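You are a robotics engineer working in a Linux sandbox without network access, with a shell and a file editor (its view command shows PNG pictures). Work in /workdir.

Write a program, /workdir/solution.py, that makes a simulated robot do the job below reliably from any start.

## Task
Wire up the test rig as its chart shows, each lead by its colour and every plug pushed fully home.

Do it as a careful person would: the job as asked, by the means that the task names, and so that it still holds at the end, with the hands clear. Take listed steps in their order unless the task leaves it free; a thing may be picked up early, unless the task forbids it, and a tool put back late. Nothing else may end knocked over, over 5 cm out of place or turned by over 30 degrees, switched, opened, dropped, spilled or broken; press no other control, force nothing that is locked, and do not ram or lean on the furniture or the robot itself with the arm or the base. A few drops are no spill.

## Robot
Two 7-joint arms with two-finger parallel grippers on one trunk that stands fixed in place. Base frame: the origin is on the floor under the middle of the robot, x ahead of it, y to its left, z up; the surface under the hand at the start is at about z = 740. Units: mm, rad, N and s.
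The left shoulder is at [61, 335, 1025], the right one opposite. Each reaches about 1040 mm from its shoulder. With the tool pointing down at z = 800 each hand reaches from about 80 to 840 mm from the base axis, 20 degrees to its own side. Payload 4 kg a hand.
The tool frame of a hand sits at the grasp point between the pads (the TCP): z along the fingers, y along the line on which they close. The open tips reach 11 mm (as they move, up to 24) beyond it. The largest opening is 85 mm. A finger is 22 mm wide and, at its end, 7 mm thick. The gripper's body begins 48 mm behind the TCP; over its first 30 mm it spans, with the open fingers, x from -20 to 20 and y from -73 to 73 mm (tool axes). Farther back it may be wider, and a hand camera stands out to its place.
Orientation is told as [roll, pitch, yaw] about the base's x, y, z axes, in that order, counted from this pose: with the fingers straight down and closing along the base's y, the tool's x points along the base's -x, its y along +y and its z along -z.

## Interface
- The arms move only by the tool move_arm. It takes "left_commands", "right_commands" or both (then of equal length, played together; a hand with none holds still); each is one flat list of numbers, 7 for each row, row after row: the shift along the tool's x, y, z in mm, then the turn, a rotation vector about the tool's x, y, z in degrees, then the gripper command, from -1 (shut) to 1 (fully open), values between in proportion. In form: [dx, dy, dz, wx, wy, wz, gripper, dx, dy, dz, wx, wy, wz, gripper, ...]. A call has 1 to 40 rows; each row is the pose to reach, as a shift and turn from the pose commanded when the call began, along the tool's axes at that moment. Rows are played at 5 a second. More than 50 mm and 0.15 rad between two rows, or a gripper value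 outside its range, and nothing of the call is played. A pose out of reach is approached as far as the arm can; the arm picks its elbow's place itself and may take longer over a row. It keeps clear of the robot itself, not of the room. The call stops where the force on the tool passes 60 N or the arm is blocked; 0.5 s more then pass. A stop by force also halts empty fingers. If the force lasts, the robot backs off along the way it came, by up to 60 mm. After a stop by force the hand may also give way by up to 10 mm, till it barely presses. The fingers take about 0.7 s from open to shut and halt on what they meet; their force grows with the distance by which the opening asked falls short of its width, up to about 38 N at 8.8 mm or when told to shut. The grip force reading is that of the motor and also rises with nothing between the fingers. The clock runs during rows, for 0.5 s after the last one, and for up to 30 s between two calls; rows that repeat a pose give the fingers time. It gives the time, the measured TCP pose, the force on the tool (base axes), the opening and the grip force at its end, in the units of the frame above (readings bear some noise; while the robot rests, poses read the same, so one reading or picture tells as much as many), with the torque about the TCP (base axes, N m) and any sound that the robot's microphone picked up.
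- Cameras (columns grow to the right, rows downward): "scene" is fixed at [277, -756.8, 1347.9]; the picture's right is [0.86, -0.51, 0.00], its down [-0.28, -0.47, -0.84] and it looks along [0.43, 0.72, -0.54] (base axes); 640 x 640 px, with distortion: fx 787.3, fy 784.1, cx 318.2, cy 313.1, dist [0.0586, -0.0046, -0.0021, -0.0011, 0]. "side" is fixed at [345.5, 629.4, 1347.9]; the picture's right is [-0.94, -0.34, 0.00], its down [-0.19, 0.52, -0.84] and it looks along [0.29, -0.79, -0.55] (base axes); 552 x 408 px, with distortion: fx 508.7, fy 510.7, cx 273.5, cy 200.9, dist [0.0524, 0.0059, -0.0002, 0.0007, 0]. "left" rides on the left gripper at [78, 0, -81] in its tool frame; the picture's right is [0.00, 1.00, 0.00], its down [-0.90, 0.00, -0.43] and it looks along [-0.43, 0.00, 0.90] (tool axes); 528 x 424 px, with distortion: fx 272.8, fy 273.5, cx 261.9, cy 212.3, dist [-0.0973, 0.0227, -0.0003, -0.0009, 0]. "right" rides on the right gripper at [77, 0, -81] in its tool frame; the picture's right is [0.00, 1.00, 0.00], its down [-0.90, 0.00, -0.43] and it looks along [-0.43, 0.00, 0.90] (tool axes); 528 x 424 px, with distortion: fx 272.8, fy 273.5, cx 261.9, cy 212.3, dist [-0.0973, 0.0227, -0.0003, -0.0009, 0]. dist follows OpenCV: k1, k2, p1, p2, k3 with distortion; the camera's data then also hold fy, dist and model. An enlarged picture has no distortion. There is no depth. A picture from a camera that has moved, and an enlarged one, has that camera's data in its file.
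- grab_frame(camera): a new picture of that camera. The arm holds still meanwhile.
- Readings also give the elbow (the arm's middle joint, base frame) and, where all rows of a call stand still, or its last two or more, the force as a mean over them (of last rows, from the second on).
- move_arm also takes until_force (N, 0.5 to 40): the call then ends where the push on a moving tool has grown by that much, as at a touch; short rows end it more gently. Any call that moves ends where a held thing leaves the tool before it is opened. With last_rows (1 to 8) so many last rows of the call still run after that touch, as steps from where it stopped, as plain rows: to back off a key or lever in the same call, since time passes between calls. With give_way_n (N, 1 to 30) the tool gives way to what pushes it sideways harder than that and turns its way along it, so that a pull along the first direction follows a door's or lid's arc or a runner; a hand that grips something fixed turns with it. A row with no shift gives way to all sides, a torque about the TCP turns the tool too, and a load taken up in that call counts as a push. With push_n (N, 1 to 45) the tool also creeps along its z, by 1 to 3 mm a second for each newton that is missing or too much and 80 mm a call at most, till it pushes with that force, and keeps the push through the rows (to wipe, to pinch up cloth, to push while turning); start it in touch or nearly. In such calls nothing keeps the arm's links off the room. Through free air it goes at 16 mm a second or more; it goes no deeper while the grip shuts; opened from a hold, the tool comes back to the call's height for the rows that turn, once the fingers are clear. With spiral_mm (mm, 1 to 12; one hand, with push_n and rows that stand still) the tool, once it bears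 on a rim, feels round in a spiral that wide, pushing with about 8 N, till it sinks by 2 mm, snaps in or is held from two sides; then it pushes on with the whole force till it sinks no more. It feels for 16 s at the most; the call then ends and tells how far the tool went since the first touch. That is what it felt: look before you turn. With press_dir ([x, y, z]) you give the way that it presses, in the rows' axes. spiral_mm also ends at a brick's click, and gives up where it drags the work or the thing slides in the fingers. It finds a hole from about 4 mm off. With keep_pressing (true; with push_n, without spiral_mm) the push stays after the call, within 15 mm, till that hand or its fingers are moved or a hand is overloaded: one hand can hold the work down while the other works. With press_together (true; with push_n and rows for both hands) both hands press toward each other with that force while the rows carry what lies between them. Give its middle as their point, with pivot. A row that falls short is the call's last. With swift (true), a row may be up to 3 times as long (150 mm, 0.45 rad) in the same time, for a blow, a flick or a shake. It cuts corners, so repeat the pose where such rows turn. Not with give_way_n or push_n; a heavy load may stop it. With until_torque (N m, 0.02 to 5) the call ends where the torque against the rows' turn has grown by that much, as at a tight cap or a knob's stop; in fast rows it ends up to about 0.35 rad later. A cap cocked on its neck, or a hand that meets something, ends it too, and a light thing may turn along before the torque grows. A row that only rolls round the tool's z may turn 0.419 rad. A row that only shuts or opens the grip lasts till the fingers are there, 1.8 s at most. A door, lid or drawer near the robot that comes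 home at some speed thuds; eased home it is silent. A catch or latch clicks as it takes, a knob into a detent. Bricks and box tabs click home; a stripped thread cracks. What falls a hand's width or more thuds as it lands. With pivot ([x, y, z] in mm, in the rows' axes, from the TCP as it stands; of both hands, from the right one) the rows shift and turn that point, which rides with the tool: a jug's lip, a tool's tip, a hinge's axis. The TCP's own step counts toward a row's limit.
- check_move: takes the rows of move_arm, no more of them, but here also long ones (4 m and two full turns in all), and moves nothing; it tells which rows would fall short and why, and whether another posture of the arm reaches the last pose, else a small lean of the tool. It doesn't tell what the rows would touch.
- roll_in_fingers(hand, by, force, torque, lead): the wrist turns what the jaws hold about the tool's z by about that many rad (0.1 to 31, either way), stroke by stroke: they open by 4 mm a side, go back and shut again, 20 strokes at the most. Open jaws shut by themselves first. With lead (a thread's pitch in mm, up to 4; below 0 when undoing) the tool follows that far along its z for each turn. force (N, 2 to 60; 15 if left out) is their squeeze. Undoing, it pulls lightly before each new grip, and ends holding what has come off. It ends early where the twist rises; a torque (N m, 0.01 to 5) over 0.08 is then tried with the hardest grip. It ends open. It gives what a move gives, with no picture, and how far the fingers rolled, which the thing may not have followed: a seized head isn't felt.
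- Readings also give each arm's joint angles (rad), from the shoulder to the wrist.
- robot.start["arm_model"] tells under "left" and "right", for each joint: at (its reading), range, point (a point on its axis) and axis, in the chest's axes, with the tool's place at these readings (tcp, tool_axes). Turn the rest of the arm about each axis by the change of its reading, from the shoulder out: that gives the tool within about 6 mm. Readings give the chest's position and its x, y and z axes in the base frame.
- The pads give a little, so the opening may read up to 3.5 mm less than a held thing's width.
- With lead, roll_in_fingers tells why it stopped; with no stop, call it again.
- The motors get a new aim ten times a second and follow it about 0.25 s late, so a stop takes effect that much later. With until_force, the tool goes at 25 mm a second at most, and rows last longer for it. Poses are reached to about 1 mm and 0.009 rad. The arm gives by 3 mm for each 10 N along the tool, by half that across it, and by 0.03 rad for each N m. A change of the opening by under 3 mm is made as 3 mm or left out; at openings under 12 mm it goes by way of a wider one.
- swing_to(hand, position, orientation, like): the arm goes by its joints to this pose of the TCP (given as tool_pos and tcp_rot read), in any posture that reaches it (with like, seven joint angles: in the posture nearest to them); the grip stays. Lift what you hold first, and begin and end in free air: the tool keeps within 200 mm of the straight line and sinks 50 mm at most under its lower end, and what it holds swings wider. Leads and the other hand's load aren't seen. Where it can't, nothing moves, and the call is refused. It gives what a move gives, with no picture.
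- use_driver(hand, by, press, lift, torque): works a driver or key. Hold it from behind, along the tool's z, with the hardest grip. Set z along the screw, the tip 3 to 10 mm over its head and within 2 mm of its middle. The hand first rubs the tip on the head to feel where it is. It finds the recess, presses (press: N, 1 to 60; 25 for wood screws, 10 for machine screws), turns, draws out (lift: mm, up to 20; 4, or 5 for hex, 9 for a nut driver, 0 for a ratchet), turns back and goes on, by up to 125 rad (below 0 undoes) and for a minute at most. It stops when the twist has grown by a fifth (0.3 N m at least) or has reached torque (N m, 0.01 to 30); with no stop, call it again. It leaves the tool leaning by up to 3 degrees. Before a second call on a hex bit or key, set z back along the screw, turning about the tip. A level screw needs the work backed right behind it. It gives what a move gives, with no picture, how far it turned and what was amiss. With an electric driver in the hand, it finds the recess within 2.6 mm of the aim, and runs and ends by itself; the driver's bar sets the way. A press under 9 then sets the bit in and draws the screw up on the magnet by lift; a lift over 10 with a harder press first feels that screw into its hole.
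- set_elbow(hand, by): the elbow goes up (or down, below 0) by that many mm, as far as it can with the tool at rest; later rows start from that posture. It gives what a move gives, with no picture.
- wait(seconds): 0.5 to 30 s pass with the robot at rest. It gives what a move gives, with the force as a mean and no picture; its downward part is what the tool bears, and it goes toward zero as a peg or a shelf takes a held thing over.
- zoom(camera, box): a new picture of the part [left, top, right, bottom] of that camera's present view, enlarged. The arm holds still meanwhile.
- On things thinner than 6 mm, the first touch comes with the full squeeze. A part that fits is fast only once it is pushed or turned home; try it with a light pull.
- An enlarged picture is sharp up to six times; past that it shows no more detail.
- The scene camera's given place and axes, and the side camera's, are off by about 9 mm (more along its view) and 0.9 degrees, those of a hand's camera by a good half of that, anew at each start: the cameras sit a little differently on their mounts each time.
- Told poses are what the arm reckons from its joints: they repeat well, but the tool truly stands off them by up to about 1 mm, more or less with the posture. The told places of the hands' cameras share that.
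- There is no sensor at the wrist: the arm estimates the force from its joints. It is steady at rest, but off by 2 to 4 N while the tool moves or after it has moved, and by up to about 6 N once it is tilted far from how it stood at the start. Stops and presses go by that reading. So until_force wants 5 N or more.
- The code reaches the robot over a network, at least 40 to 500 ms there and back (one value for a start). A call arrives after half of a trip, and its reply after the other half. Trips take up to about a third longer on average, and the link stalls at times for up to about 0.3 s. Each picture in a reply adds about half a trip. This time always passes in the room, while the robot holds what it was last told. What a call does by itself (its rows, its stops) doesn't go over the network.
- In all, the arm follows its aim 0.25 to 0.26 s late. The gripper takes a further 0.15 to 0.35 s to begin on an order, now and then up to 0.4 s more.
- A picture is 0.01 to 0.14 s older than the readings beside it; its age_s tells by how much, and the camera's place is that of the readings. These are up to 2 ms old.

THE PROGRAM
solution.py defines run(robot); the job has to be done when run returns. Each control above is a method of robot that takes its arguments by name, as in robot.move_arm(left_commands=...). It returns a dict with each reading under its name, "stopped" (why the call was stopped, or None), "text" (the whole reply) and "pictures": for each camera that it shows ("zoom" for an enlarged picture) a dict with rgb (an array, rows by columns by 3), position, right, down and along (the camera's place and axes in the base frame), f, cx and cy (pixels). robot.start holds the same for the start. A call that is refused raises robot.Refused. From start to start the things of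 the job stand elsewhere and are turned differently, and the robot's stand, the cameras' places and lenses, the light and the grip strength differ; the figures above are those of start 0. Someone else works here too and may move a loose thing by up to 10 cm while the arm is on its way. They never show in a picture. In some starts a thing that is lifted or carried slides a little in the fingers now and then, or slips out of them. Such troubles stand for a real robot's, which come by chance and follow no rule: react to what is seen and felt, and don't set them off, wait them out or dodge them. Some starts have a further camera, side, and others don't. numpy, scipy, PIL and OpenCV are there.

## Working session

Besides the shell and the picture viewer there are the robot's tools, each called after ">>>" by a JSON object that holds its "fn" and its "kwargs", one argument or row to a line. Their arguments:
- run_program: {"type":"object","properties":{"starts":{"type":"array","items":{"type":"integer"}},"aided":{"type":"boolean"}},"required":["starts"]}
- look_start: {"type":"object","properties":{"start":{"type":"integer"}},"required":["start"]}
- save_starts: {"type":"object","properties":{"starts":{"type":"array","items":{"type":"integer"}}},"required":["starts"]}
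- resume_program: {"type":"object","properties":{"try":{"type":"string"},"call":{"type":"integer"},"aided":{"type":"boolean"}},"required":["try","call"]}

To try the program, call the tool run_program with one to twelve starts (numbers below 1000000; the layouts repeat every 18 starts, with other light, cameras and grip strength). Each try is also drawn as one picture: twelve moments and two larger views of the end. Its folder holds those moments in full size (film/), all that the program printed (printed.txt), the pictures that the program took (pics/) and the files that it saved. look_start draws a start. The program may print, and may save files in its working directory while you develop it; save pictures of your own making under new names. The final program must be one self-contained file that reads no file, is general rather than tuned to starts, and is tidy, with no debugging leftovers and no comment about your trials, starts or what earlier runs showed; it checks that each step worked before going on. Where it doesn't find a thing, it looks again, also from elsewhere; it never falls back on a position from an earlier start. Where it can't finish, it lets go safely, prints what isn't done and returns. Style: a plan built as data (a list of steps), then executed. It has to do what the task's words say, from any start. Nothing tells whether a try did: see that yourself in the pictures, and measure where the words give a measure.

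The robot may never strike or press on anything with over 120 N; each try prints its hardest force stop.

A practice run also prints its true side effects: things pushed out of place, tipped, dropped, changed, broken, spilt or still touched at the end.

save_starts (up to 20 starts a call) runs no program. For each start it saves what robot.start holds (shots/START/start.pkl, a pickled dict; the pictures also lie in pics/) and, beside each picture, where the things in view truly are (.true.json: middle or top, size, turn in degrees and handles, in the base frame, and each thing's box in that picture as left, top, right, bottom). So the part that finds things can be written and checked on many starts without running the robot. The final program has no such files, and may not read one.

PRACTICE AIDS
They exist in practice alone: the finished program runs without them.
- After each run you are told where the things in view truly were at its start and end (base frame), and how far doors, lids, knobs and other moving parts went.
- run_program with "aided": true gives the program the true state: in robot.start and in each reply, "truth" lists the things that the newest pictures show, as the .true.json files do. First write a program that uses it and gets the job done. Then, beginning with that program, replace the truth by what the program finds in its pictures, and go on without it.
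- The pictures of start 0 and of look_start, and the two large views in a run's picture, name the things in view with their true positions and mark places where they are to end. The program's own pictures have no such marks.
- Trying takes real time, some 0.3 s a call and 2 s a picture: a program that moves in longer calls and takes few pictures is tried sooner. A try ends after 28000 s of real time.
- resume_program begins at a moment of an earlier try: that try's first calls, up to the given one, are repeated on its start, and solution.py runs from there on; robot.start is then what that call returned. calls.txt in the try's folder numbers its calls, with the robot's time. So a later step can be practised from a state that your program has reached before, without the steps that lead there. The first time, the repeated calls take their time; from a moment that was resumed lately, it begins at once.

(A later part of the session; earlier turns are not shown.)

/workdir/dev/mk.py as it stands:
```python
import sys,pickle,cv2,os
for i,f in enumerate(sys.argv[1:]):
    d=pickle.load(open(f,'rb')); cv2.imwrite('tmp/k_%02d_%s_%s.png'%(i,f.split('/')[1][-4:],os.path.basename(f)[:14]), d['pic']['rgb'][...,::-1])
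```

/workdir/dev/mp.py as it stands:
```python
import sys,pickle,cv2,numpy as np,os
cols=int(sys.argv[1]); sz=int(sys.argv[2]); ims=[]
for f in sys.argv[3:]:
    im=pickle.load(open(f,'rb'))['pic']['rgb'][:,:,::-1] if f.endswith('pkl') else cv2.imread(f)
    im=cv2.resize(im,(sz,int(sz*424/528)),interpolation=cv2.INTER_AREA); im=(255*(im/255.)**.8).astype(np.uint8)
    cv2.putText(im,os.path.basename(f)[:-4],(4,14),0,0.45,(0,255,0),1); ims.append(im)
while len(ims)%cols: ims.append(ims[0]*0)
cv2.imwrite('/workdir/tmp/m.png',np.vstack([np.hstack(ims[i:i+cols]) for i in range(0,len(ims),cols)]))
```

>>> {"fn": "run_program", "kwargs": {
  "starts": [2021,2039,2057,2075,2093,2025,2026,2027,2028,2029,2030,2041]
}}

```text
start 2021: the program ran to its end; ended at 636 s after 515 calls; force stops 0; side effects: none; picture: runs/048_start2021/film.png
truly, at the start (base frame, mm): blue lead middle [850.0, -382.0, 743.0]; blue plug middle [794.0, -328.0, 745.0], turned 31.0 degrees; blue plug middle [830.0, -306.0, 745.0], turned 31.0 degrees; yellow lead middle [506.0, -247.0, 743.0]; yellow plug middle [531.0, -173.0, 745.0], turned -34.0 degrees; yellow plug middle [566.0, -196.0, 745.0], turned -33.0 degrees; orange lead middle [439.0, -256.0, 743.0]; orange plug middle [435.0, -178.0, 745.0], turned -13.0 degrees; orange plug middle [476.0, -187.0, 745.0], turned -13.0 degrees; green lead middle [655.0, 231.0, 743.0]; green plug middle [674.0, 166.0, 743.0], turned 37.0 degrees; green plug middle [704.0, 172.0, 743.0], turned 28.0 degrees; purple lead middle [613.0, 205.0, 743.0]; purple plug middle [591.0, 135.0, 743.0], turned -1.0 degrees; purple plug middle [630.0, 133.0, 744.0], turned -4.0 degrees; motor heatsink middle [560.0, 450.0, 749.0],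 turned -90.0 degrees
truly, at the end (base frame, mm): blue lead middle [693.0, -131.0, 880.0]; blue plug middle [693.0, -184.0, 824.0], turned 9.0 degrees; blue plug middle [693.0, -95.0, 794.0], turned 57.0 degrees; yellow lead middle [667.0, -132.0, 880.0]; yellow plug middle [665.0, -184.0, 824.0], turned 19.0 degrees; yellow plug middle [665.0, -95.0, 794.0], turned 57.0 degrees; orange lead middle [640.0, -132.0, 880.0]; orange plug middle [637.0, -183.0, 824.0], turned 2.0 degrees; orange plug middle [637.0, -95.0, 794.0], turned 53.0 degrees; green lead middle [696.0, 48.0, 814.0]; green plug middle [705.0, 72.0, 808.0], turned 89.0 degrees; green plug middle [630.0, 56.0, 778.0], turned -90.0 degrees; purple lead middle [660.0, 7.0, 846.0]; purple plug middle [630.0, 26.0, 778.0], turned -90.0 degrees; purple plug middle [643.0, -41.0, 794.0], turned -90.0 degrees; motor heatsink middle [560.0, 450.0, 749.0], turned -90.0 degrees
done: all leads are plugged in as the chart shows
SETBACKS
  4
  326s pickup: the green lead is in the way of the purple one
  329s pickup: the purple lead is in the way of the green one
  337s pickup: the green lead is in the way of the purple one
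  562s measureplugs: the green plug sits badly in the left hand
HOME [2, 2, 2, 2, 2] lag [0.8 1.3 2.6]

start 2039: the program ran to its end; ended at 628 s after 501 calls; force stops 0; side effects: none; picture: runs/048_start2039/film.png
truly, at the start (base frame, mm): blue lead middle [850.0, -382.0, 743.0]; blue plug middle [794.0, -328.0, 745.0], turned 31.0 degrees; blue plug middle [830.0, -306.0, 745.0], turned 31.0 degrees; yellow lead middle [506.0, -247.0, 743.0]; yellow plug middle [531.0, -173.0, 745.0], turned -34.0 degrees; yellow plug middle [566.0, -196.0, 745.0], turned -33.0 degrees; orange lead middle [439.0, -256.0, 743.0]; orange plug middle [435.0, -178.0, 745.0], turned -13.0 degrees; orange plug middle [476.0, -187.0, 745.0], turned -13.0 degrees; green lead middle [655.0, 231.0, 743.0]; green plug middle [674.0, 166.0, 743.0], turned 37.0 degrees; green plug middle [704.0, 172.0, 743.0], turned 28.0 degrees; purple lead middle [613.0, 205.0, 743.0]; purple plug middle [591.0, 135.0, 743.0], turned -1.0 degrees; purple plug middle [630.0, 133.0, 744.0], turned -4.0 degrees; motor heatsink middle [560.0, 450.0, 749.0], turned -90.0 degrees
truly, at the end (base frame, mm): blue lead middle [694.0, -131.0, 880.0]; blue plug middle [693.0, -184.0, 823.0], turned 17.0 degrees; blue plug middle [693.0, -95.0, 793.0], turned 56.0 degrees; yellow lead middle [667.0, -132.0, 880.0]; yellow plug middle [665.0, -184.0, 823.0], turned 14.0 degrees; yellow plug middle [665.0, -95.0, 793.0], turned 53.0 degrees; orange lead middle [641.0, -132.0, 880.0]; orange plug middle [637.0, -184.0, 824.0], turned 3.0 degrees; orange plug middle [637.0, -95.0, 794.0], turned 51.0 degrees; green lead middle [683.0, 71.0, 801.0]; green plug middle [705.0,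 72.0, 808.0], turned 91.0 degrees; green plug middle [630.0, 56.0, 778.0], turned -90.0 degrees; purple lead middle [658.0, 7.0, 847.0]; purple plug middle [630.0, 26.0, 778.0], turned -89.0 degrees; purple plug middle [643.0, -41.0, 794.0], turned -90.0 degrees; motor heatsink middle [560.0, 450.0, 749.0], turned -90.0 degrees
done: all leads are plugged in as the chart shows
SETBACKS
  4
  324s pickup: the green lead is in the way of the purple one
  327s pickup: the purple lead is in the way of the green one
  335s pickup: the green lead is in the way of the purple one
  537s takesecond: the hands would touch
HOME [2, 2, 2, 2, 2] lag [0.7 1.3 2.5]

start 2057: the program ran to its end; ended at 686 s after 513 calls; force stops 0; side effects: none; picture: runs/048_start2057/film.png
truly, at the start (base frame, mm): blue lead middle [850.0, -382.0, 743.0]; blue plug middle [794.0, -328.0, 745.0], turned 31.0 degrees; blue plug middle [830.0, -306.0, 745.0], turned 31.0 degrees; yellow lead middle [506.0, -247.0, 743.0]; yellow plug middle [531.0, -173.0, 745.0], turned -34.0 degrees; yellow plug middle [566.0, -196.0, 745.0], turned -33.0 degrees; orange lead middle [439.0, -256.0, 743.0]; orange plug middle [435.0, -178.0, 745.0], turned -13.0 degrees; orange plug middle [476.0, -187.0, 745.0], turned -13.0 degrees; green lead middle [655.0, 231.0, 743.0]; green plug middle [674.0, 166.0, 743.0], turned 37.0 degrees; green plug middle [704.0, 172.0, 743.0], turned 28.0 degrees; purple lead middle [613.0, 205.0, 743.0]; purple plug middle [591.0, 135.0, 743.0], turned -1.0 degrees; purple plug middle [630.0, 133.0, 744.0], turned -4.0 degrees; tail near stub axle middle [620.0, 625.0, 794.0], turned to 0.0 degrees (shut 0.0, open 360.0)
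truly, at the end (base frame, mm): blue lead middle [693.0, -131.0, 880.0]; blue plug middle [693.0, -184.0, 823.0], turned 10.0 degrees; blue plug middle [693.0, -95.0, 794.0], turned 57.0 degrees; yellow lead middle [668.0, -132.0, 880.0]; yellow plug middle [665.0, -184.0, 823.0], turned 14.0 degrees; yellow plug middle [665.0, -95.0, 793.0], turned 55.0 degrees; orange lead middle [641.0, -132.0, 880.0]; orange plug middle [637.0, -184.0, 824.0], turned 15.0 degrees; orange plug middle [637.0, -95.0, 794.0], turned 54.0 degrees; green lead middle [685.0, 72.0, 802.0]; green plug middle [705.0, 72.0, 808.0], turned 89.0 degrees; green plug middle [630.0, 57.0, 778.0], turned -90.0 degrees; purple lead middle [661.0, 8.0, 844.0]; purple plug middle [630.0, 26.0, 778.0], turned -90.0 degrees; purple plug middle [643.0, -41.0, 794.0], turned -92.0 degrees; motor heatsink middle [560.0, 450.0, 749.0], turned -90.0 degrees
truly, parts that move: tail near stub axle turns from 0 (shut) to 360 (open) degrees: 0 at the start, 0 to 0 on the way, 0 at the end
done: all leads are plugged in as the chart shows
SETBACKS
  4
  350s pickup: the green lead is in the way of the purple one
  353s pickup: the purple lead is in the way of the green one
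  362s pickup: the green lead is in the way of the purple one
  471s pluginR: stopped in row 7 (left hand): the held thing left the tool; the comman
HOME [2, 2, 2, 2, 2] lag [0.8 1.2 2.2]

start 2075: the program ran to its end; ended at 940 s after 764 calls; force stops 0; side effects: none; picture: runs/048_start2075/film.png
truly, at the start (base frame, mm): blue lead middle [850.0, -382.0, 743.0]; blue plug middle [794.0, -328.0, 745.0], turned 31.0 degrees; blue plug middle [830.0, -306.0, 745.0], turned 31.0 degrees; yellow lead middle [506.0, -247.0, 743.0]; yellow plug middle [531.0, -173.0, 745.0], turned -34.0 degrees; yellow plug middle [566.0, -196.0, 745.0], turned -33.0 degrees; orange lead middle [439.0, -256.0, 743.0]; orange plug middle [435.0, -178.0, 745.0], turned -13.0 degrees; orange plug middle [476.0, -187.0, 745.0], turned -13.0 degrees; green lead middle [655.0, 231.0, 743.0]; green plug middle [674.0, 166.0, 743.0], turned 37.0 degrees; green plug middle [704.0, 172.0, 743.0], turned 28.0 degrees; purple lead middle [613.0, 205.0, 743.0]; purple plug middle [591.0, 135.0, 743.0], turned -1.0 degrees; purple plug middle [630.0, 133.0, 744.0], turned -4.0 degrees
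truly, at the end (base frame, mm): blue lead middle [694.0, -132.0, 880.0]; blue plug middle [693.0, -184.0, 824.0], turned 12.0 degrees; blue plug middle [693.0, -95.0, 794.0], turned 54.0 degrees; yellow lead middle [667.0, -132.0, 880.0]; yellow plug middle [665.0, -184.0, 824.0], turned 8.0 degrees; yellow plug middle [665.0, -95.0, 793.0], turned 57.0 degrees; orange lead middle [640.0, -132.0, 880.0]; orange plug middle [637.0, -184.0, 824.0], turned 3.0 degrees; orange plug middle [637.0, -95.0, 794.0], turned 53.0 degrees; green lead middle [687.0, 74.0, 800.0]; green plug middle [630.0, 56.0, 778.0], turned 90.0 degrees; green plug middle [705.0, 72.0, 808.0], turned -89.0 degrees; purple lead middle [660.0, 7.0, 846.0]; purple plug middle [630.0, 26.0, 778.0], turned -91.0 degrees; purple plug middle [643.0, -41.0, 794.0], turned -90.0 degrees; motor heatsink middle [560.0, 450.0, 749.0], turned -90.0 degrees
done: all leads are plugged in as the chart shows
SETBACKS
  12
  298s pickup: the green lead is in the way of the purple one
  300s pickup: the purple lead is in the way of the green one
  308s pickup: the green lead is in the way of the purple one
  506s takesecond: the hands would touch
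  529s measureplugs: the green plug sits badly in the left hand
  553s measureplugs: the green plug sits badly in the right hand
  595s measureplugs: the green plug sits badly in the left hand
  674s takesecond: the hands would touch
HOME [2, 2, 2, 2, 2] lag [0.7 1.2 3.5]

start 2093: the program ran to its end; ended at 957 s after 637 calls; force stops 0; side effects: none; picture: runs/048_start2093/film.png
truly, at the start (base frame, mm): blue lead middle [850.0, -382.0, 743.0]; blue plug middle [794.0, -328.0, 745.0], turned 31.0 degrees; blue plug middle [830.0, -307.0, 745.0], turned 31.0 degrees; yellow lead middle [506.0, -247.0, 743.0]; yellow plug middle [531.0, -173.0, 745.0], turned -34.0 degrees; yellow plug middle [566.0, -196.0, 745.0], turned -34.0 degrees; orange lead middle [439.0, -256.0, 743.0]; orange plug middle [435.0, -178.0, 745.0], turned -13.0 degrees; orange plug middle [476.0, -187.0, 745.0], turned -13.0 degrees; green lead middle [655.0, 231.0, 743.0]; green plug middle [674.0, 166.0, 743.0], turned 37.0 degrees; green plug middle [704.0, 172.0, 743.0], turned 28.0 degrees; purple lead middle [613.0, 205.0, 743.0]; purple plug middle [591.0, 135.0, 743.0], turned -1.0 degrees; purple plug middle [630.0, 133.0, 744.0], turned -4.0 degrees
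truly, at the end (base frame, mm): blue lead middle [694.0, -132.0, 880.0]; blue plug middle [693.0, -184.0, 824.0], turned 16.0 degrees; blue plug middle [693.0, -95.0, 794.0], turned 56.0 degrees; yellow lead middle [667.0, -132.0, 880.0]; yellow plug middle [665.0, -184.0, 824.0], turned 10.0 degrees; yellow plug middle [665.0, -95.0, 793.0], turned 59.0 degrees; orange lead middle [639.0, -132.0, 880.0]; orange plug middle [637.0, -184.0, 823.0], turned 6.0 degrees; orange plug middle [637.0, -95.0, 793.0], turned 53.0 degrees; green lead middle [493.0, -6.0, 748.0]; green plug middle [494.0, -94.0, 746.0], turned 105.0 degrees; green plug middle [526.0, 62.0, 746.0], turned 48.0 degrees; purple lead middle [661.0, 7.0, 846.0]; purple plug middle [630.0, 26.0, 778.0], turned -91.0 degrees; purple plug middle [643.0, -41.0, 794.0], turned -92.0 degrees; motor heatsink middle [560.0, 450.0, 749.0], turned -90.0 degrees
not done: green lead at servo IN, green lead at receiver CH1
SETBACKS
  14
  366s pickup: the green lead is in the way of the purple one
  369s pickup: the purple lead is in the way of the green one
  379s pickup: the green lead is in the way of the purple one
  614s measureplugs: the hands can't get past each other
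  614s measureplugs: the hands can't get past each other
  614s measureplugs: the hands can't get past each other
  616s laydown: the hands would touch
  719s takesecond: the hands would touch
HOME [2, 2, 2, 2, 0] lag [0.8 1.3 3.3]

start 2025: the program ran to its end; ended at 577 s after 424 calls; force stops 0; side effects: none; picture: runs/048_start2025/film.png
truly, at the start (base frame, mm): blue lead middle [718.0, -366.0, 743.0]; blue plug middle [726.0, -288.0, 745.0], turned -21.0 degrees; blue plug middle [765.0, -303.0, 745.0], turned -21.0 degrees; yellow lead middle [630.0, -346.0, 743.0]; yellow plug middle [629.0, -268.0, 745.0], turned -15.0 degrees; yellow plug middle [670.0, -279.0, 745.0], turned -15.0 degrees; orange lead middle [502.0, -293.0, 743.0]; orange plug middle [497.0, -214.0, 745.0], turned -12.0 degrees; orange plug middle [539.0, -223.0, 745.0], turned -12.0 degrees; green lead middle [737.0, 298.0, 742.0]; green plug middle [735.0, 224.0, 743.0], turned 15.0 degrees; green plug middle [775.0, 234.0, 743.0], turned 15.0 degrees; purple lead middle [513.0, 203.0, 742.0]; purple plug middle [530.0, 131.0, 743.0], turned 29.0 degrees; purple plug middle [567.0, 151.0, 743.0], turned 29.0 degrees
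truly, at the end (base frame, mm): blue lead middle [695.0, -81.0, 880.0]; blue plug middle [693.0, -134.0, 824.0], turned 16.0 degrees; blue plug middle [693.0, -45.0, 794.0], turned 56.0 degrees; yellow lead middle [664.0, -81.0, 880.0]; yellow plug middle [665.0, -134.0, 824.0], turned 21.0 degrees; yellow plug middle [665.0, -45.0, 794.0], turned 62.0 degrees; orange lead middle [640.0, -81.0, 880.0]; orange plug middle [637.0, -134.0, 824.0], turned 3.0 degrees; orange plug middle [637.0, -45.0, 794.0], turned 53.0 degrees; green lead middle [679.0, 89.0, 849.0]; green plug middle [705.0, 122.0, 808.0], turned -89.0 degrees; green plug middle [630.0, 106.0, 778.0], turned -90.0 degrees; purple lead middle [655.0, 57.0, 849.0]; purple plug middle [630.0, 76.0, 778.0], turned -89.0 degrees; purple plug middle [643.0, 9.0, 794.0], turned -89.0 degrees; motor heatsink middle [560.0, 500.0, 749.0], turned -90.0 degrees
done: all leads are plugged in as the chart shows
SETBACKS
  0
HOME [2, 2, 2, 2, 2] lag [0.8 1.1 2.2]

start 2026: the program ran to its end; ended at 436 s after 418 calls; force stops 0; side effects: none; picture: runs/048_start2026/film.png
truly, at the start (base frame, mm): blue lead middle [771.0, -268.0, 743.0]; blue plug middle [793.0, -193.0, 745.0], turned -32.0 degrees; blue plug middle [829.0, -215.0, 745.0], turned -32.0 degrees; yellow lead middle [627.0, -291.0, 743.0]; yellow plug middle [657.0, -218.0, 745.0], turned -38.0 degrees; yellow plug middle [690.0, -244.0, 745.0], turned -38.0 degrees; orange lead middle [529.0, -167.0, 743.0]; orange plug middle [471.0, -115.0, 745.0], turned 32.0 degrees; orange plug middle [506.0, -92.0, 745.0], turned 32.0 degrees; green lead middle [659.0, 289.0, 742.0]; green plug middle [687.0, 221.0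, 743.0], turned 39.0 degrees; green plug middle [719.0, 247.0, 743.0], turned 39.0 degrees; purple lead middle [524.0, 201.0, 742.0]; purple plug middle [527.0, 127.0, 743.0], turned 18.0 degrees; purple plug middle [566.0, 140.0, 743.0], turned 18.0 degrees
truly, at the end (base frame, mm): blue lead middle [696.0, -32.0, 880.0]; blue plug middle [693.0, -84.0, 824.0], turned 17.0 degrees; blue plug middle [693.0, 5.0, 794.0], turned 57.0 degrees; yellow lead middle [667.0, -32.0, 880.0]; yellow plug middle [665.0, -84.0, 823.0], turned 16.0 degrees; yellow plug middle [665.0, 5.0, 793.0], turned 57.0 degrees; orange lead middle [638.0, -31.0, 880.0]; orange plug middle [637.0, -84.0, 823.0], turned 8.0 degrees; orange plug middle [637.0, 5.0, 794.0], turned 60.0 degrees; green lead middle [680.0, 138.0, 847.0]; green plug middle [705.0, 172.0, 808.0], turned -91.0 degrees; green plug middle [630.0, 156.0, 778.0], turned -88.0 degrees; purple lead middle [657.0, 107.0, 848.0]; purple plug middle [630.0, 126.0, 778.0], turned -90.0 degrees; purple plug middle [643.0, 59.0, 794.0], turned -90.0 degrees; car wheel middle [740.0, 521.0, 774.0], turned -90.0 degrees
done: all leads are plugged in as the chart shows
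SETBACKS
  0
HOME [2, 2, 2, 2, 2] lag [0.8 1.2 2.5]

start 2027: the program ran to its end; ended at 498 s after 474 calls; force stops 0; side effects: none; picture: runs/048_start2027/film.png
truly, at the start (base frame, mm): blue lead middle [857.0, -343.0, 743.0]; blue plug middle [800.0, -290.0, 745.0], turned 32.0 degrees; blue plug middle [835.0, -268.0, 745.0], turned 32.0 degrees; yellow lead middle [734.0, -408.0, 743.0]; yellow plug middle [704.0, -336.0, 745.0], turned 7.0 degrees; yellow plug middle [745.0, -331.0, 745.0], turned 8.0 degrees; orange lead middle [512.0, -333.0, 743.0]; orange plug middle [483.0, -260.0, 745.0], turned 6.0 degrees; orange plug middle [524.0, -256.0, 745.0], turned 6.0 degrees; green lead middle [749.0, 248.0, 742.0]; green plug middle [743.0, 174.0, 743.0], turned 12.0 degrees; green plug middle [784.0, 183.0, 743.0], turned 12.0 degrees; purple lead middle [596.0, 192.0, 742.0]; purple plug middle [622.0, 123.0, 743.0], turned 36.0 degrees; purple plug middle [655.0, 147.0, 743.0], turned 36.0 degrees
truly, at the end (base frame, mm): blue lead middle [745.0, -132.0, 880.0]; blue plug middle [743.0, -184.0, 824.0], turned 15.0 degrees; blue plug middle [743.0, -95.0, 794.0], turned 55.0 degrees; yellow lead middle [717.0, -131.0, 880.0]; yellow plug middle [715.0, -183.0, 824.0], turned 7.0 degrees; yellow plug middle [715.0, -95.0, 793.0], turned 57.0 degrees; orange lead middle [688.0, -131.0, 880.0]; orange plug middle [687.0, -183.0, 824.0], turned 10.0 degrees; orange plug middle [687.0, -95.0, 793.0], turned 51.0 degrees; green lead middle [732.0, 36.0, 844.0]; green plug middle [755.0, 72.0, 808.0], turned -92.0 degrees; green plug middle [680.0, 56.0, 778.0], turned -90.0 degrees; purple lead middle [710.0, 7.0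, 846.0]; purple plug middle [680.0, 26.0, 778.0], turned -89.0 degrees; purple plug middle [693.0, -41.0, 794.0], turned -90.0 degrees; motor heatsink middle [610.0, 450.0, 749.0], turned -90.0 degrees
done: all leads are plugged in as the chart shows
SETBACKS
  1
  425s pluginR: stopped in row 3 (left hand): the held thing left the tool; the comman
HOME [2, 2, 2, 2, 2] lag [0.8 1.4 2.7]

start 2028: the program ran to its end; ended at 531 s after 425 calls; force stops 0; side effects: none; picture: runs/048_start2028/film.png
truly, at the start (base frame, mm): blue lead middle [721.0, -309.0, 743.0]; blue plug middle [679.0, -243.0, 745.0], turned 18.0 degrees; blue plug middle [719.0, -230.0, 745.0], turned 18.0 degrees; yellow lead middle [503.0, -171.0, 743.0]; yellow plug middle [477.0, -97.0, 745.0], turned 4.0 degrees; yellow plug middle [519.0, -94.0, 745.0], turned 4.0 degrees; orange lead middle [502.0, -306.0, 743.0]; orange plug middle [505.0, -229.0, 748.0], turned -18.0 degrees; orange plug middle [547.0, -241.0, 745.0], turned -20.0 degrees; green lead middle [780.0, 302.0, 742.0]; green plug middle [756.0, 232.0, 743.0], turned -2.0 degrees; green plug middle [798.0, 231.0, 743.0], turned -2.0 degrees; purple lead middle [512.0, 300.0, 742.0]; purple plug middle [499.0, 228.0, 743.0], turned 6.0 degrees; purple plug middle [541.0, 232.0, 743.0], turned 6.0 degrees; motor heatsink middle [510.0, 550.0, 749.0], turned -90.0 degrees
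truly, at the end (base frame, mm): blue lead middle [645.0, -31.0, 880.0]; blue plug middle [643.0, -84.0, 823.0], turned 17.0 degrees; blue plug middle [643.0, 5.0, 794.0], turned 57.0 degrees; yellow lead middle [613.0, -31.0, 880.0]; yellow plug middle [615.0, -84.0, 824.0], turned 5.0 degrees; yellow plug middle [615.0, 6.0, 794.0], turned 55.0 degrees; orange lead middle [589.0, -31.0, 880.0]; orange plug middle [587.0, -83.0, 824.0], turned 5.0 degrees; orange plug middle [587.0, 5.0, 794.0], turned 54.0 degrees; green lead middle [629.0, 138.0, 848.0]; green plug middle [655.0, 172.0, 808.0], turned -90.0 degrees; green plug middle [580.0, 156.0, 778.0], turned -90.0 degrees; purple lead middle [607.0, 107.0, 849.0]; purple plug middle [580.0, 126.0, 778.0], turned -89.0 degrees; purple plug middle [593.0, 59.0, 794.0], turned -89.0 degrees; motor heatsink middle [510.0, 550.0, 749.0], turned -90.0 degrees
done: all leads are plugged in as the chart shows
SETBACKS
  0
HOME [2, 2, 2, 2, 2] lag [0.8 1.2 2.5]

start 2029: the program ran to its end; ended at 566 s after 488 calls; force stops 0; side effects: none; picture: runs/048_start2029/film.png
truly, at the start (base frame, mm): blue lead middle [804.0, -363.0, 743.0]; blue plug middle [779.0, -289.0, 745.0], turned 3.0 degrees; blue plug middle [821.0, -287.0, 745.0], turned 4.0 degrees; yellow lead middle [717.0, -407.0, 743.0]; yellow plug middle [698.0, -331.0, 745.0], turned -2.0 degrees; yellow plug middle [740.0, -333.0, 745.0], turned -1.0 degrees; orange lead middle [623.0, -260.0, 755.0]; orange plug middle [575.0, -204.0, 746.0], turned 29.0 degrees; orange plug middle [611.0, -183.0, 746.0], turned 29.0 degrees; green lead middle [797.0, 219.0, 742.0]; green plug middle [743.0, 167.0, 743.0], turned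 -29.0 degrees; green plug middle [780.0, 146.0, 743.0], turned -29.0 degrees; purple lead middle [575.0, 140.0, 742.0]; purple plug middle [583.0, 66.0, 743.0], turned 22.0 degrees; purple plug middle [620.0, 82.0, 743.0], turned 21.0 degrees
truly, at the end (base frame, mm): blue lead middle [745.0, -131.0, 880.0]; blue plug middle [743.0, -184.0, 824.0], turned 17.0 degrees; blue plug middle [743.0, -95.0, 793.0], turned 60.0 degrees; yellow lead middle [716.0, -131.0, 880.0]; yellow plug middle [715.0, -184.0, 824.0], turned 9.0 degrees; yellow plug middle [715.0, -95.0, 794.0], turned 59.0 degrees; orange lead middle [672.0, -130.0, 878.0]; orange plug middle [687.0, -184.0, 824.0], turned -13.0 degrees; orange plug middle [687.0, -95.0, 794.0], turned 78.0 degrees; green lead middle [727.0, 39.0, 849.0]; green plug middle [755.0, 72.0, 808.0], turned -89.0 degrees; green plug middle [680.0, 56.0, 778.0], turned -89.0 degrees; purple lead middle [703.0, 6.0, 850.0]; purple plug middle [680.0, 26.0, 778.0], turned -91.0 degrees; purple plug middle [693.0, -41.0, 794.0], turned -91.0 degrees; motor heatsink middle [610.0, 450.0, 749.0], turned -90.0 degrees
done: all leads are plugged in as the chart shows
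SETBACKS
  3
  45s pickup: the fingers met something over the blue cord
  297s measureplugs: the orange plug sits badly in the left hand
  310s takesecond: the fingers did not get the orange plug
HOME [2, 2, 2, 2, 2] lag [0.7 1.2 3. ]

start 2030: the program ran to its end; ended at 564 s after 429 calls; force stops 0; side effects: none; picture: runs/048_start2030/film.png
truly, at the start (base frame, mm): blue lead middle [743.0, -455.0, 743.0]; blue plug middle [713.0, -383.0, 745.0], turned 7.0 degrees; blue plug middle [755.0, -378.0, 745.0], turned 7.0 degrees; yellow lead middle [617.0, -448.0, 743.0]; yellow plug middle [614.0, -370.0, 745.0], turned -14.0 degrees; yellow plug middle [655.0, -380.0, 745.0], turned -14.0 degrees; orange lead middle [440.0, -334.0, 743.0]; orange plug middle [396.0, -269.0, 745.0], turned 18.0 degrees; orange plug middle [436.0, -255.0, 745.0], turned 18.0 degrees; green lead middle [735.0, 127.0, 742.0]; green plug middle [679.0, 79.0, 743.0], turned -32.0 degrees; green plug middle [715.0, 56.0, 743.0], turned -32.0 degrees; purple lead middle [445.0, 74.0, 742.0]; purple plug middle [461.0, 1.0, 743.0], turned 28.0 degrees; purple plug middle [498.0, 21.0, 743.0], turned 28.0 degrees
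truly, at the end (base frame, mm): blue lead middle [645.0, -181.0, 880.0]; blue plug middle [643.0, -234.0, 824.0], turned 16.0 degrees; blue plug middle [643.0, -145.0, 793.0], turned 56.0 degrees; yellow lead middle [616.0, -181.0, 880.0]; yellow plug middle [615.0, -234.0, 824.0], turned 6.0 degrees; yellow plug middle [615.0, -145.0, 794.0], turned 56.0 degrees; orange lead middle [589.0, -182.0, 880.0]; orange plug middle [587.0, -234.0, 823.0], turned 3.0 degrees; orange plug middle [587.0, -145.0, 793.0], turned 55.0 degrees; green lead middle [629.0, -11.0, 848.0]; green plug middle [655.0, 22.0, 808.0], turned -90.0 degrees; green plug middle [580.0, 6.0, 778.0], turned -90.0 degrees; purple lead middle [606.0, -43.0, 849.0]; purple plug middle [580.0, -24.0, 778.0], turned -89.0 degrees; purple plug middle [593.0, -91.0, 794.0], turned -90.0 degrees; motor heatsink middle [510.0, 400.0, 749.0], turned -90.0 degrees
done: all leads are plugged in as the chart shows
SETBACKS
  0
HOME [2, 2, 2, 2, 2] lag [0.7 1.2 2.4]

start 2041: the program ran to its end; ended at 608 s after 498 calls; force stops 0; side effects: none; picture: runs/048_start2041/film.png
truly, at the start (base frame, mm): blue lead middle [752.0, -362.0, 743.0]; blue plug middle [753.0, -284.0, 745.0], turned -16.0 degrees; blue plug middle [793.0, -295.0, 745.0], turned -16.0 degrees; yellow lead middle [492.0, -306.0, 743.0]; yellow plug middle [471.0, -231.0, 745.0], turned 0.0 degrees; yellow plug middle [513.0, -231.0, 745.0], turned 1.0 degrees; orange lead middle [492.0, -378.0, 745.0]; orange plug middle [452.0, -310.0, 745.0], turned 16.0 degrees; orange plug middle [494.0, -300.0, 745.0], turned 13.0 degrees; green lead middle [639.0, 254.0, 742.0]; green plug middle [635.0, 180.0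, 743.0], turned 14.0 degrees; green plug middle [675.0, 190.0, 743.0], turned 14.0 degrees; purple lead middle [410.0, 143.0, 742.0]; purple plug middle [429.0, 71.0, 743.0], turned 31.0 degrees; purple plug middle [465.0, 93.0, 743.0], turned 31.0 degrees
truly, at the end (base frame, mm): blue lead middle [645.0, -131.0, 880.0]; blue plug middle [643.0, -183.0, 824.0], turned 18.0 degrees; blue plug middle [643.0, -95.0, 793.0], turned 59.0 degrees; yellow lead middle [618.0, -132.0, 880.0]; yellow plug middle [615.0, -184.0, 823.0], turned 12.0 degrees; yellow plug middle [615.0, -95.0, 793.0], turned 53.0 degrees; orange lead middle [582.0, -135.0, 879.0]; orange plug middle [587.0, -95.0, 794.0], turned 53.0 degrees; orange plug middle [587.0, -184.0, 823.0], turned -15.0 degrees; green lead middle [629.0, 38.0, 848.0]; green plug middle [655.0, 72.0, 808.0], turned -91.0 degrees; green plug middle [580.0, 56.0, 778.0], turned -89.0 degrees; purple lead middle [605.0, 7.0, 849.0]; purple plug middle [580.0, 26.0, 778.0], turned -89.0 degrees; purple plug middle [593.0, -41.0, 794.0], turned -90.0 degrees; motor heatsink middle [510.0, 450.0, 749.0], turned -90.0 degrees
done: all leads are plugged in as the chart shows
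SETBACKS
  4
  137s pickup: the orange lead is in the way of the yellow one
  312s takesecond: the orange plug hangs where it can't be taken
  316s takesecond: the left hand fell short of its aim
  340s measureplugs: the orange plug sits badly in the right hand
HOME [2, 2, 2, 2, 2] lag [  0.7   1.2 114.5]
```

```bash
cd /workdir; for s in 2021 2075 2093; do echo == $s; awk '/pick_up purple/{f=1} f' runs/048_start$s/log.txt | grep -E "^\[|setback|line|cord shift|grip (left|right) (0|26)" | cut -c1-200 | head -34; done; rm -f tmp/k_*; python3 dev/mk.py $(ls runs/048_start2093/*.pkl | grep -E "(purple|green)_(pickup|laydown|takefirst)" | head -18) $(ls runs/048_start2075/*.pkl | grep -E "(purple|green)_(pickup|laydown|takefirst)" | head -18); python3 dev/mp.py 6 300 $(ls tmp/k_*.png | head -36)
```

```text
== 2021
[323 s c262 p59] pick_up purple [] w 16.6 16.3
    line 280 z [742. 742. 742. 742. 742. 742. 742. 742. 742. 742.] grips [(18, 'l', 50, 20), (23, 'l', 50, 20), (30, 'l', 67, 26)]
setback: the green lead is in the way of the purple one
[326 s c264 p60] take_stock  [] w 24.0 24.3
[326 s c264 p60] pick_up green [] w 24.0 24.3
    line 280 z [742. 742. 742. 742. 742. 742. 742. 742. 742. 742.] grips [(0, 'l', 15, 2), (5, 'l', 15, 2), (6, 'l', 31, 4)]
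setback: the purple lead is in the way of the green one
[329 s c266 p61] take_stock  [] w 24.0 24.3
[329 s c266 p61] pick_up purple [] w 24.0 24.3
    line 275 z [744. 744. 744. 743. 742. 743. 745. 745. 745. 745.] grips [(18, 'l', 56, 20), (23, 'l', 56, 20), (32, 'l', 71, 26)]
setback: the green lead is in the way of the purple one
[337 s c272 p64] take_stock  [] w 24.0 24.3
[337 s c272 p64] pick_up green [] w 24.0 24.3
    line 273 z [745. 745. 744. 744. 745. 745. 744. 744. 745. 745.] grips [(0, 'l', 20, 0), (5, 'l', 20, 0), (6, 'l', 2, 6)]
    cord shift [0.5 1.5 0. ] at [642.3 260.  744.5]
    grip left 0 -> 1.3 corner [638.5 276.  740.2]
[360 s c286 p68] lay_down green [] w 1.3 24.3
    grip left 26.0 -> 25.9 corner [478.2  98.  759.6]
[378 s c295 p70] pick_up purple [] w 25.9 24.3
    line 273 z [744. 744. 742. 742. 742. 743. 744. 744. 744. 744.] grips [(0, 'l', -2, 1), (5, 'l', -2, 1), (6, 'l', 16, 7)]
    cord shift [0.5 1.5 0. ] at [633.3 233.6 742.6]
      ! c305 ["stopped in row 10 (left hand): the force on the tool changed by as much as was asked; the commanded pose now lies on the row's line, as far along as the tool got"]
    grip left 0 -> 0.6 corner [630.7 249.6 740.3]
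[403 s c309 p74] take_first purple [] w 0.3 24.3
    grip right 0 -> 10.9 corner [ 562.8   -2.  1016.4]
    grip left 26.0 -> 26.2 corner [ 542.5   11.2 1133.4]
[418 s c318 p76] take_second purple [] w 26.2 10.9
    grip left 0 -> 10.9 corner [558.    6.9 907.1]
[434 s c326 p78] measure_plugs purple [] w 10.9 10.9
[436 s c331 p82] plug_in purple ['right'] w 10.9 10.9
[463 s c353 p85] plug_in purple ['left'] w 10.9 17.6
[487 s c374 p87] pick_up green [] w 17.6 17.6
    line 291 z [746. 747. 765. 746. 746. 770. 783. 770. 747. 746.] grips [(88, 'l', 76, 22), (93, 'l', 76, 22), (95, 'l', 77, 28)]
    cord shift [-1.  0.  0.] at [499.6  80.9 761.5]
== 2075
[295 s c253 p60] pick_up purple [] w 16.8 16.8
    line 280 z [742. 742. 742. 742. 742. 742. 742. 742. 742. 742.] grips [(18, 'l', 51, 20), (23, 'l', 51, 20), (30, 'l', 67, 26)]
setback: the green lead is in the way of the purple one
[298 s c255 p61] take_stock  [] w 24.2 24.2
[298 s c255 p61] pick_up green [] w 24.2 24.2
    line 281 z [742. 742. 742. 742. 742. 742. 742. 742. 742. 742.] grips [(0, 'l', 14, 2), (5, 'l', 14, 2), (6, 'l', 31, 4)]
setback: the purple lead is in the way of the green one
[300 s c257 p62] take_stock  [] w 24.2 24.2
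[300 s c257 p62] pick_up purple [] w 24.2 24.2
    line 276 z [744. 744. 742. 742. 742. 743. 745. 744. 744. 744.] grips [(12, 'l', 36, 14), (17, 'l', 36, 14), (18, 'l', 53, 20)]
setback: the green lead is in the way of the purple one
[308 s c263 p65] take_stock  [] w 24.2 24.2
[308 s c263 p65] pick_up green [] w 24.2 24.2
    line 275 z [744. 744. 742. 743. 745. 745. 742. 742. 744. 744.] grips [(0, 'l', 19, 1), (5, 'l', 19, 1), (6, 'l', -2, 7)]
    cord shift [1.  0.5 0. ] at [641.6 260.7 743.9]
      ! c273 ["stopped in row 10 (left hand): the force on the tool changed by as much as was asked; the commanded pose now lies on the row's line, as far along as the tool got"]
    grip left 0 -> 1.6 corner [638.4 276.3 740. ]
[331 s c277 p69] lay_down green [] w 1.6 24.2
    grip left 26.0 -> 26.5 corner [476.9  97.1 759.8]
[347 s c286 p71] pick_up purple [] w 26.5 24.2
    line 276 z [745. 745. 742. 742. 742. 742. 742. 742. 743. 744.] grips [(0, 'l', 0, 2), (5, 'l', 0, 2), (6, 'l', 18, 8)]
    cord shift [0.5 0.5 0. ] at [628.4 236.6 742. ]
      ! c296 ["stopped in row 10 (left hand): the force on the tool changed by as much as was asked; the commanded pose now lies on the row's line, as far along as the tool got"]
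    grip left 0 -> 1.6 corner [624.2 252.7 739.9]
[370 s c300 p75] take_first purple [] w 1.2 24.2
    grip right 0 -> 11.3 corner [ 565.1   -1.5 1016. ]
    grip left 26.0 -> 26.5 corner [ 544.2   10.9 1135.1]
[384 s c309 p77] take_second purple [] w 26.5 11.3
    grip left 0 -> 10.9 corner [558.1   7.7 902.9]
[401 s c318 p79] measure_plugs purple [] w 10.9 11.3
[404 s c323 p83] plug_in purple ['right'] w 10.9 10.9
[428 s c344 p86] plug_in purple ['left'] w 10.9 17.9
[449 s c363 p88] pick_up green [] w 17.9 17.9
    line 216 z [759. 764. 770. 777. 785. 784. 771. 751.] grips [(0, 'l', -28, 0), (5, 'l', -28, 0), (6, 'l', -14, 6)]
== 2093
[363 s c252 p59] pick_up purple [] w 17.2 16.8
    line 280 z [742. 742. 742. 742. 742. 742. 742. 742. 742. 742.] grips [(12, 'l', 36, 15), (17, 'l', 36, 15), (18, 'l', 54, 21)]
setback: the green lead is in the way of the purple one
[366 s c254 p60] take_stock  [] w 23.9 23.9
[366 s c254 p60] pick_up green [] w 23.9 23.9
    line 281 z [742. 742. 742. 742. 742. 742. 742. 742. 742. 742.] grips [(0, 'l', 16, 2), (5, 'l', 16, 2), (6, 'l', 32, 4)]
setback: the purple lead is in the way of the green one
[369 s c256 p61] take_stock  [] w 23.9 23.9
[369 s c256 p61] pick_up purple [] w 23.9 23.9
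    line 273 z [745. 745. 742. 742. 742. 745. 746. 745. 745. 745.] grips [(6, 'l', 20, 8), (11, 'l', 20, 8), (12, 'l', 39, 14)]
setback: the green lead is in the way of the purple one
[379 s c262 p64] take_stock  [] w 23.9 23.9
[379 s c262 p64] pick_up green [] w 23.9 23.9
    line 274 z [745. 745. 745. 745. 745. 745. 744. 744. 745. 745.] grips [(0, 'l', 18, 1), (5, 'l', 18, 1), (6, 'l', -2, 7)]
    cord shift [0.5 1.  0. ] at [643.3 261.4 744.8]
      ! c272 ["stopped in row 10 (left hand): the force on the tool changed by as much as was asked; the commanded pose now lies on the row's line, as far along as the tool got"]
    grip left 0 -> 1.7 corner [639.4 276.1 741. ]
[406 s c276 p68] lay_down green [] w 1.7 23.9
    grip left 26.0 -> 25.6 corner [477.8  97.7 759.4]
[424 s c285 p70] pick_up purple [] w 25.6 23.9
    line 274 z [744. 744. 742. 742. 742. 744. 744. 744. 744. 744.] grips [(0, 'l', -6, 2), (5, 'l', -6, 2), (6, 'l', 14, 8)]
    cord shift [0.  1.5 0. ] at [636.8 233.2 742.7]
      ! c295 ["stopped in row 10 (left hand): the force on the tool changed by as much as was asked; the commanded pose now lies on the row's line, as far along as the tool got"]
    grip left 0 -> 1.3 corner [634.3 248.8 740.7]
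[451 s c299 p74] take_first purple [] w 1.3 23.9
    grip right 0 -> 10.7 corner [ 562.5   -5.5 1016.5]
    grip left 26.0 -> 26.0 corner [ 541.5    9.8 1133.3]
[468 s c308 p76] take_second purple [] w 26.0 10.7
    grip left 0 -> 11.1 corner [560.4   7.2 904.5]
[486 s c316 p78] measure_plugs purple [] w 11.1 10.7
[488 s c321 p82] plug_in purple ['right'] w 11.1 10.7
[517 s c342 p85] plug_in purple ['left'] w 10.7 18.1
[538 s c357 p87] pick_up green [] w 18.1 18.1
    line 293 z [748. 748. 764. 744. 744. 768. 782. 770. 747. 745.] grips [(87, 'l', 72, 21), (92, 'l', 72, 21), (94, 'l', 76, 27)]
```

View /workdir/tmp/m.png

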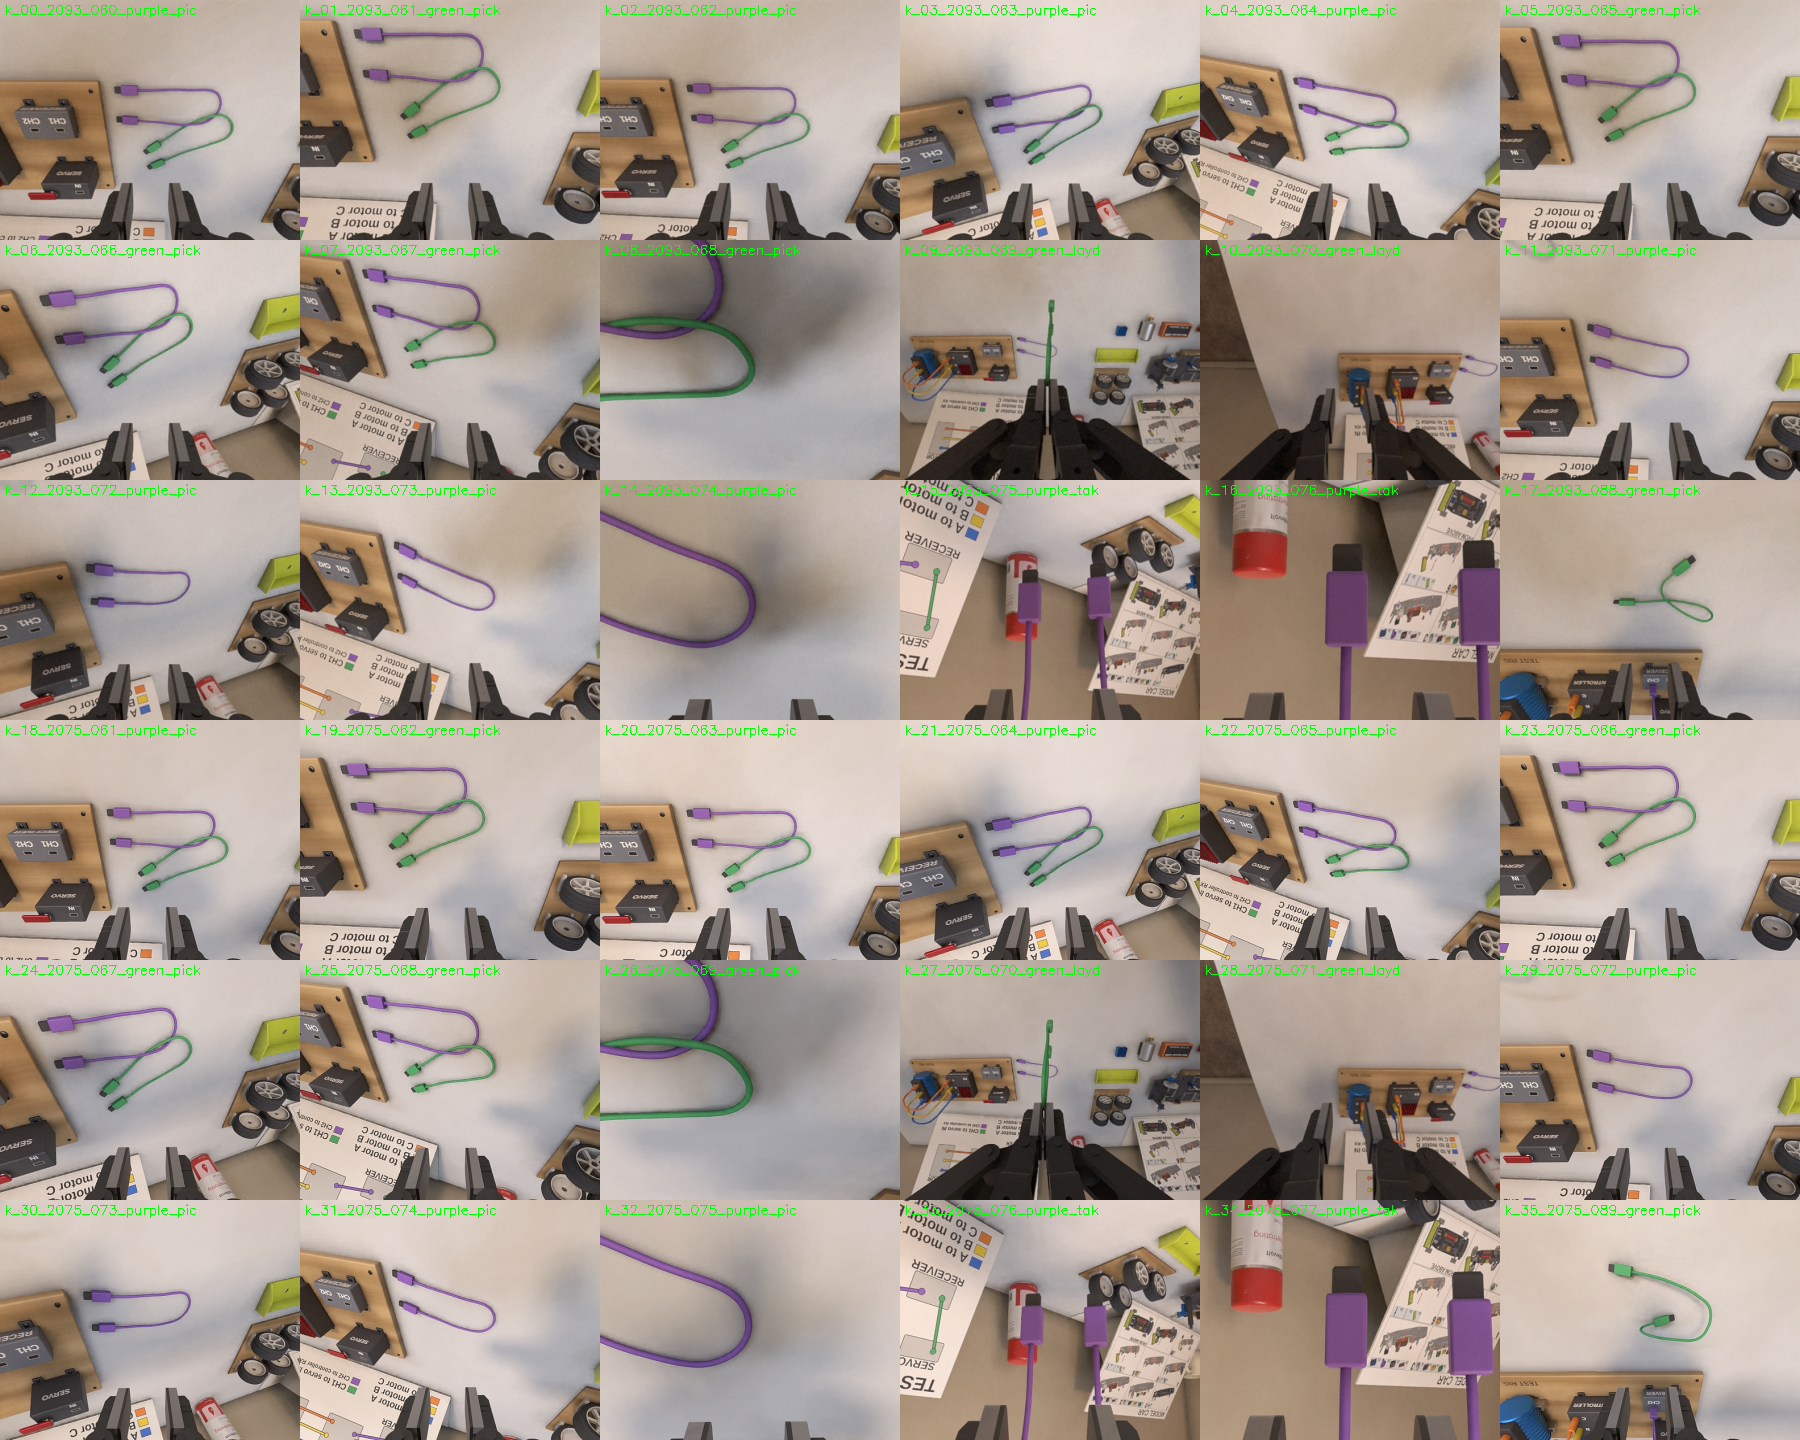

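```bash
cd /workdir; cat src/y_move.py; grep -E "^\[|line " runs/042_start2003/log.txt | cut -c1-170 | head -24; ls runs/048_start2093/film runs/048_start2075/film runs/048_start2021/film; rm -f tmp/k_*; python3 dev/mk.py $(ls runs/048_start{2093,2075,2021,2039,2057}/*.pkl | grep -E "green_pickup" | awk -F/ '{n=substr($3,1,3)+0; if (n>80 && c[$2]++<3) print}') $(ls runs/042_start2003/*.pkl | grep -E "purple_(laydown)" | head -1) $(ls runs/042_start2003/*.pkl | grep -E "purple_(pickup)" | tail -2) ; python3 dev/mp.py 6 300 $(ls tmp/k_*.png | head -36)
```

```text
def _wiring(self, _old=Job.read_wiring):
    _old(self)
    for lead in self.leads:
        lead.in_the_way = lead.colour in ('orange', 'blue', 'purple')
Job.read_wiring = _wiring
def _laid(self, lead, _old=Job.lay_down):
    _old(self, lead)
    self.look_down(lead.seen_at)
    if not any(l.in_the_way for l in self.leads): raise KeyError('enough')
_laid.__name__ = 'lay_down'
Job.lay_down = _laid
def make_plan(job, _old=make_plan):
    way = [l for l in job.leads if l.in_the_way]
    if way and not job.upset and not any(l.in_hand() for l in job.leads): return [(Job.pick_up, way[-1]), (Job.lay_down, way[-1])]
    return _old(job)[:1] if not job.leads else _old(job)
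def run(robot, _old=run):
    try: _old(robot)
    except KeyError: print('stopped')
[0 s c0 p0] survey_rig  [] w 85.1 85.1
[17 s c17 p10] read_wiring  [] w 85.1 85.1
[21 s c21 p12] pick_up purple [] w 85.1 85.1
    line 280 z [742. 742. 742. 742. 742. 742. 742. 742. 742. 742.] grips [(18, 'l', 50, 20), (23, 'l', 50, 20), (30, 'l', 66, 26)]
[40 s c31 p14] lay_down purple [] w 0.8 24.4
[59 s c42 p17] pick_up orange [] w 22.7 24.4
    line 290 z [742. 742. 742. 742. 742. 742. 742. 742. 742. 742.] grips [(5, 'r', -14, 0), (11, 'r', -33, 6), (11, 'r', 8, 6)]
[78 s c53 p19] lay_down orange [] w 22.7 3.1
[97 s c65 p22] pick_up blue [] w 22.7 23.2
    line 284 z [742. 742. 742. 742. 742. 742. 742. 742. 742. 742.] grips [(0, 'r', 25, 4), (6, 'r', 7, 10), (12, 'r', -14, 16)]
[115 s c75 p24] lay_down blue [] w 22.7 3.1
runs/048_start2021/film:
00_0s.png
01_29s.png
02_67s.png
03_91s.png
04_115s.png
05_146s.png
06_206s.png
07_256s.png
08_318s.png
09_395s.png
10_548s.png
11_636s.png

runs/048_start2075/film:
00_0s.png
01_36s.png
02_71s.png
03_117s.png
04_164s.png
05_228s.png
06_317s.png
07_437s.png
08_570s.png
09_705s.png
10_824s.png
11_940s.png

runs/048_start2093/film:
00_0s.png
01_37s.png
02_75s.png
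03_110s.png
04_152s.png
05_212s.png
06_327s.png
07_458s.png
08_600s.png
09_703s.png
10_826s.png
11_957s.png
```

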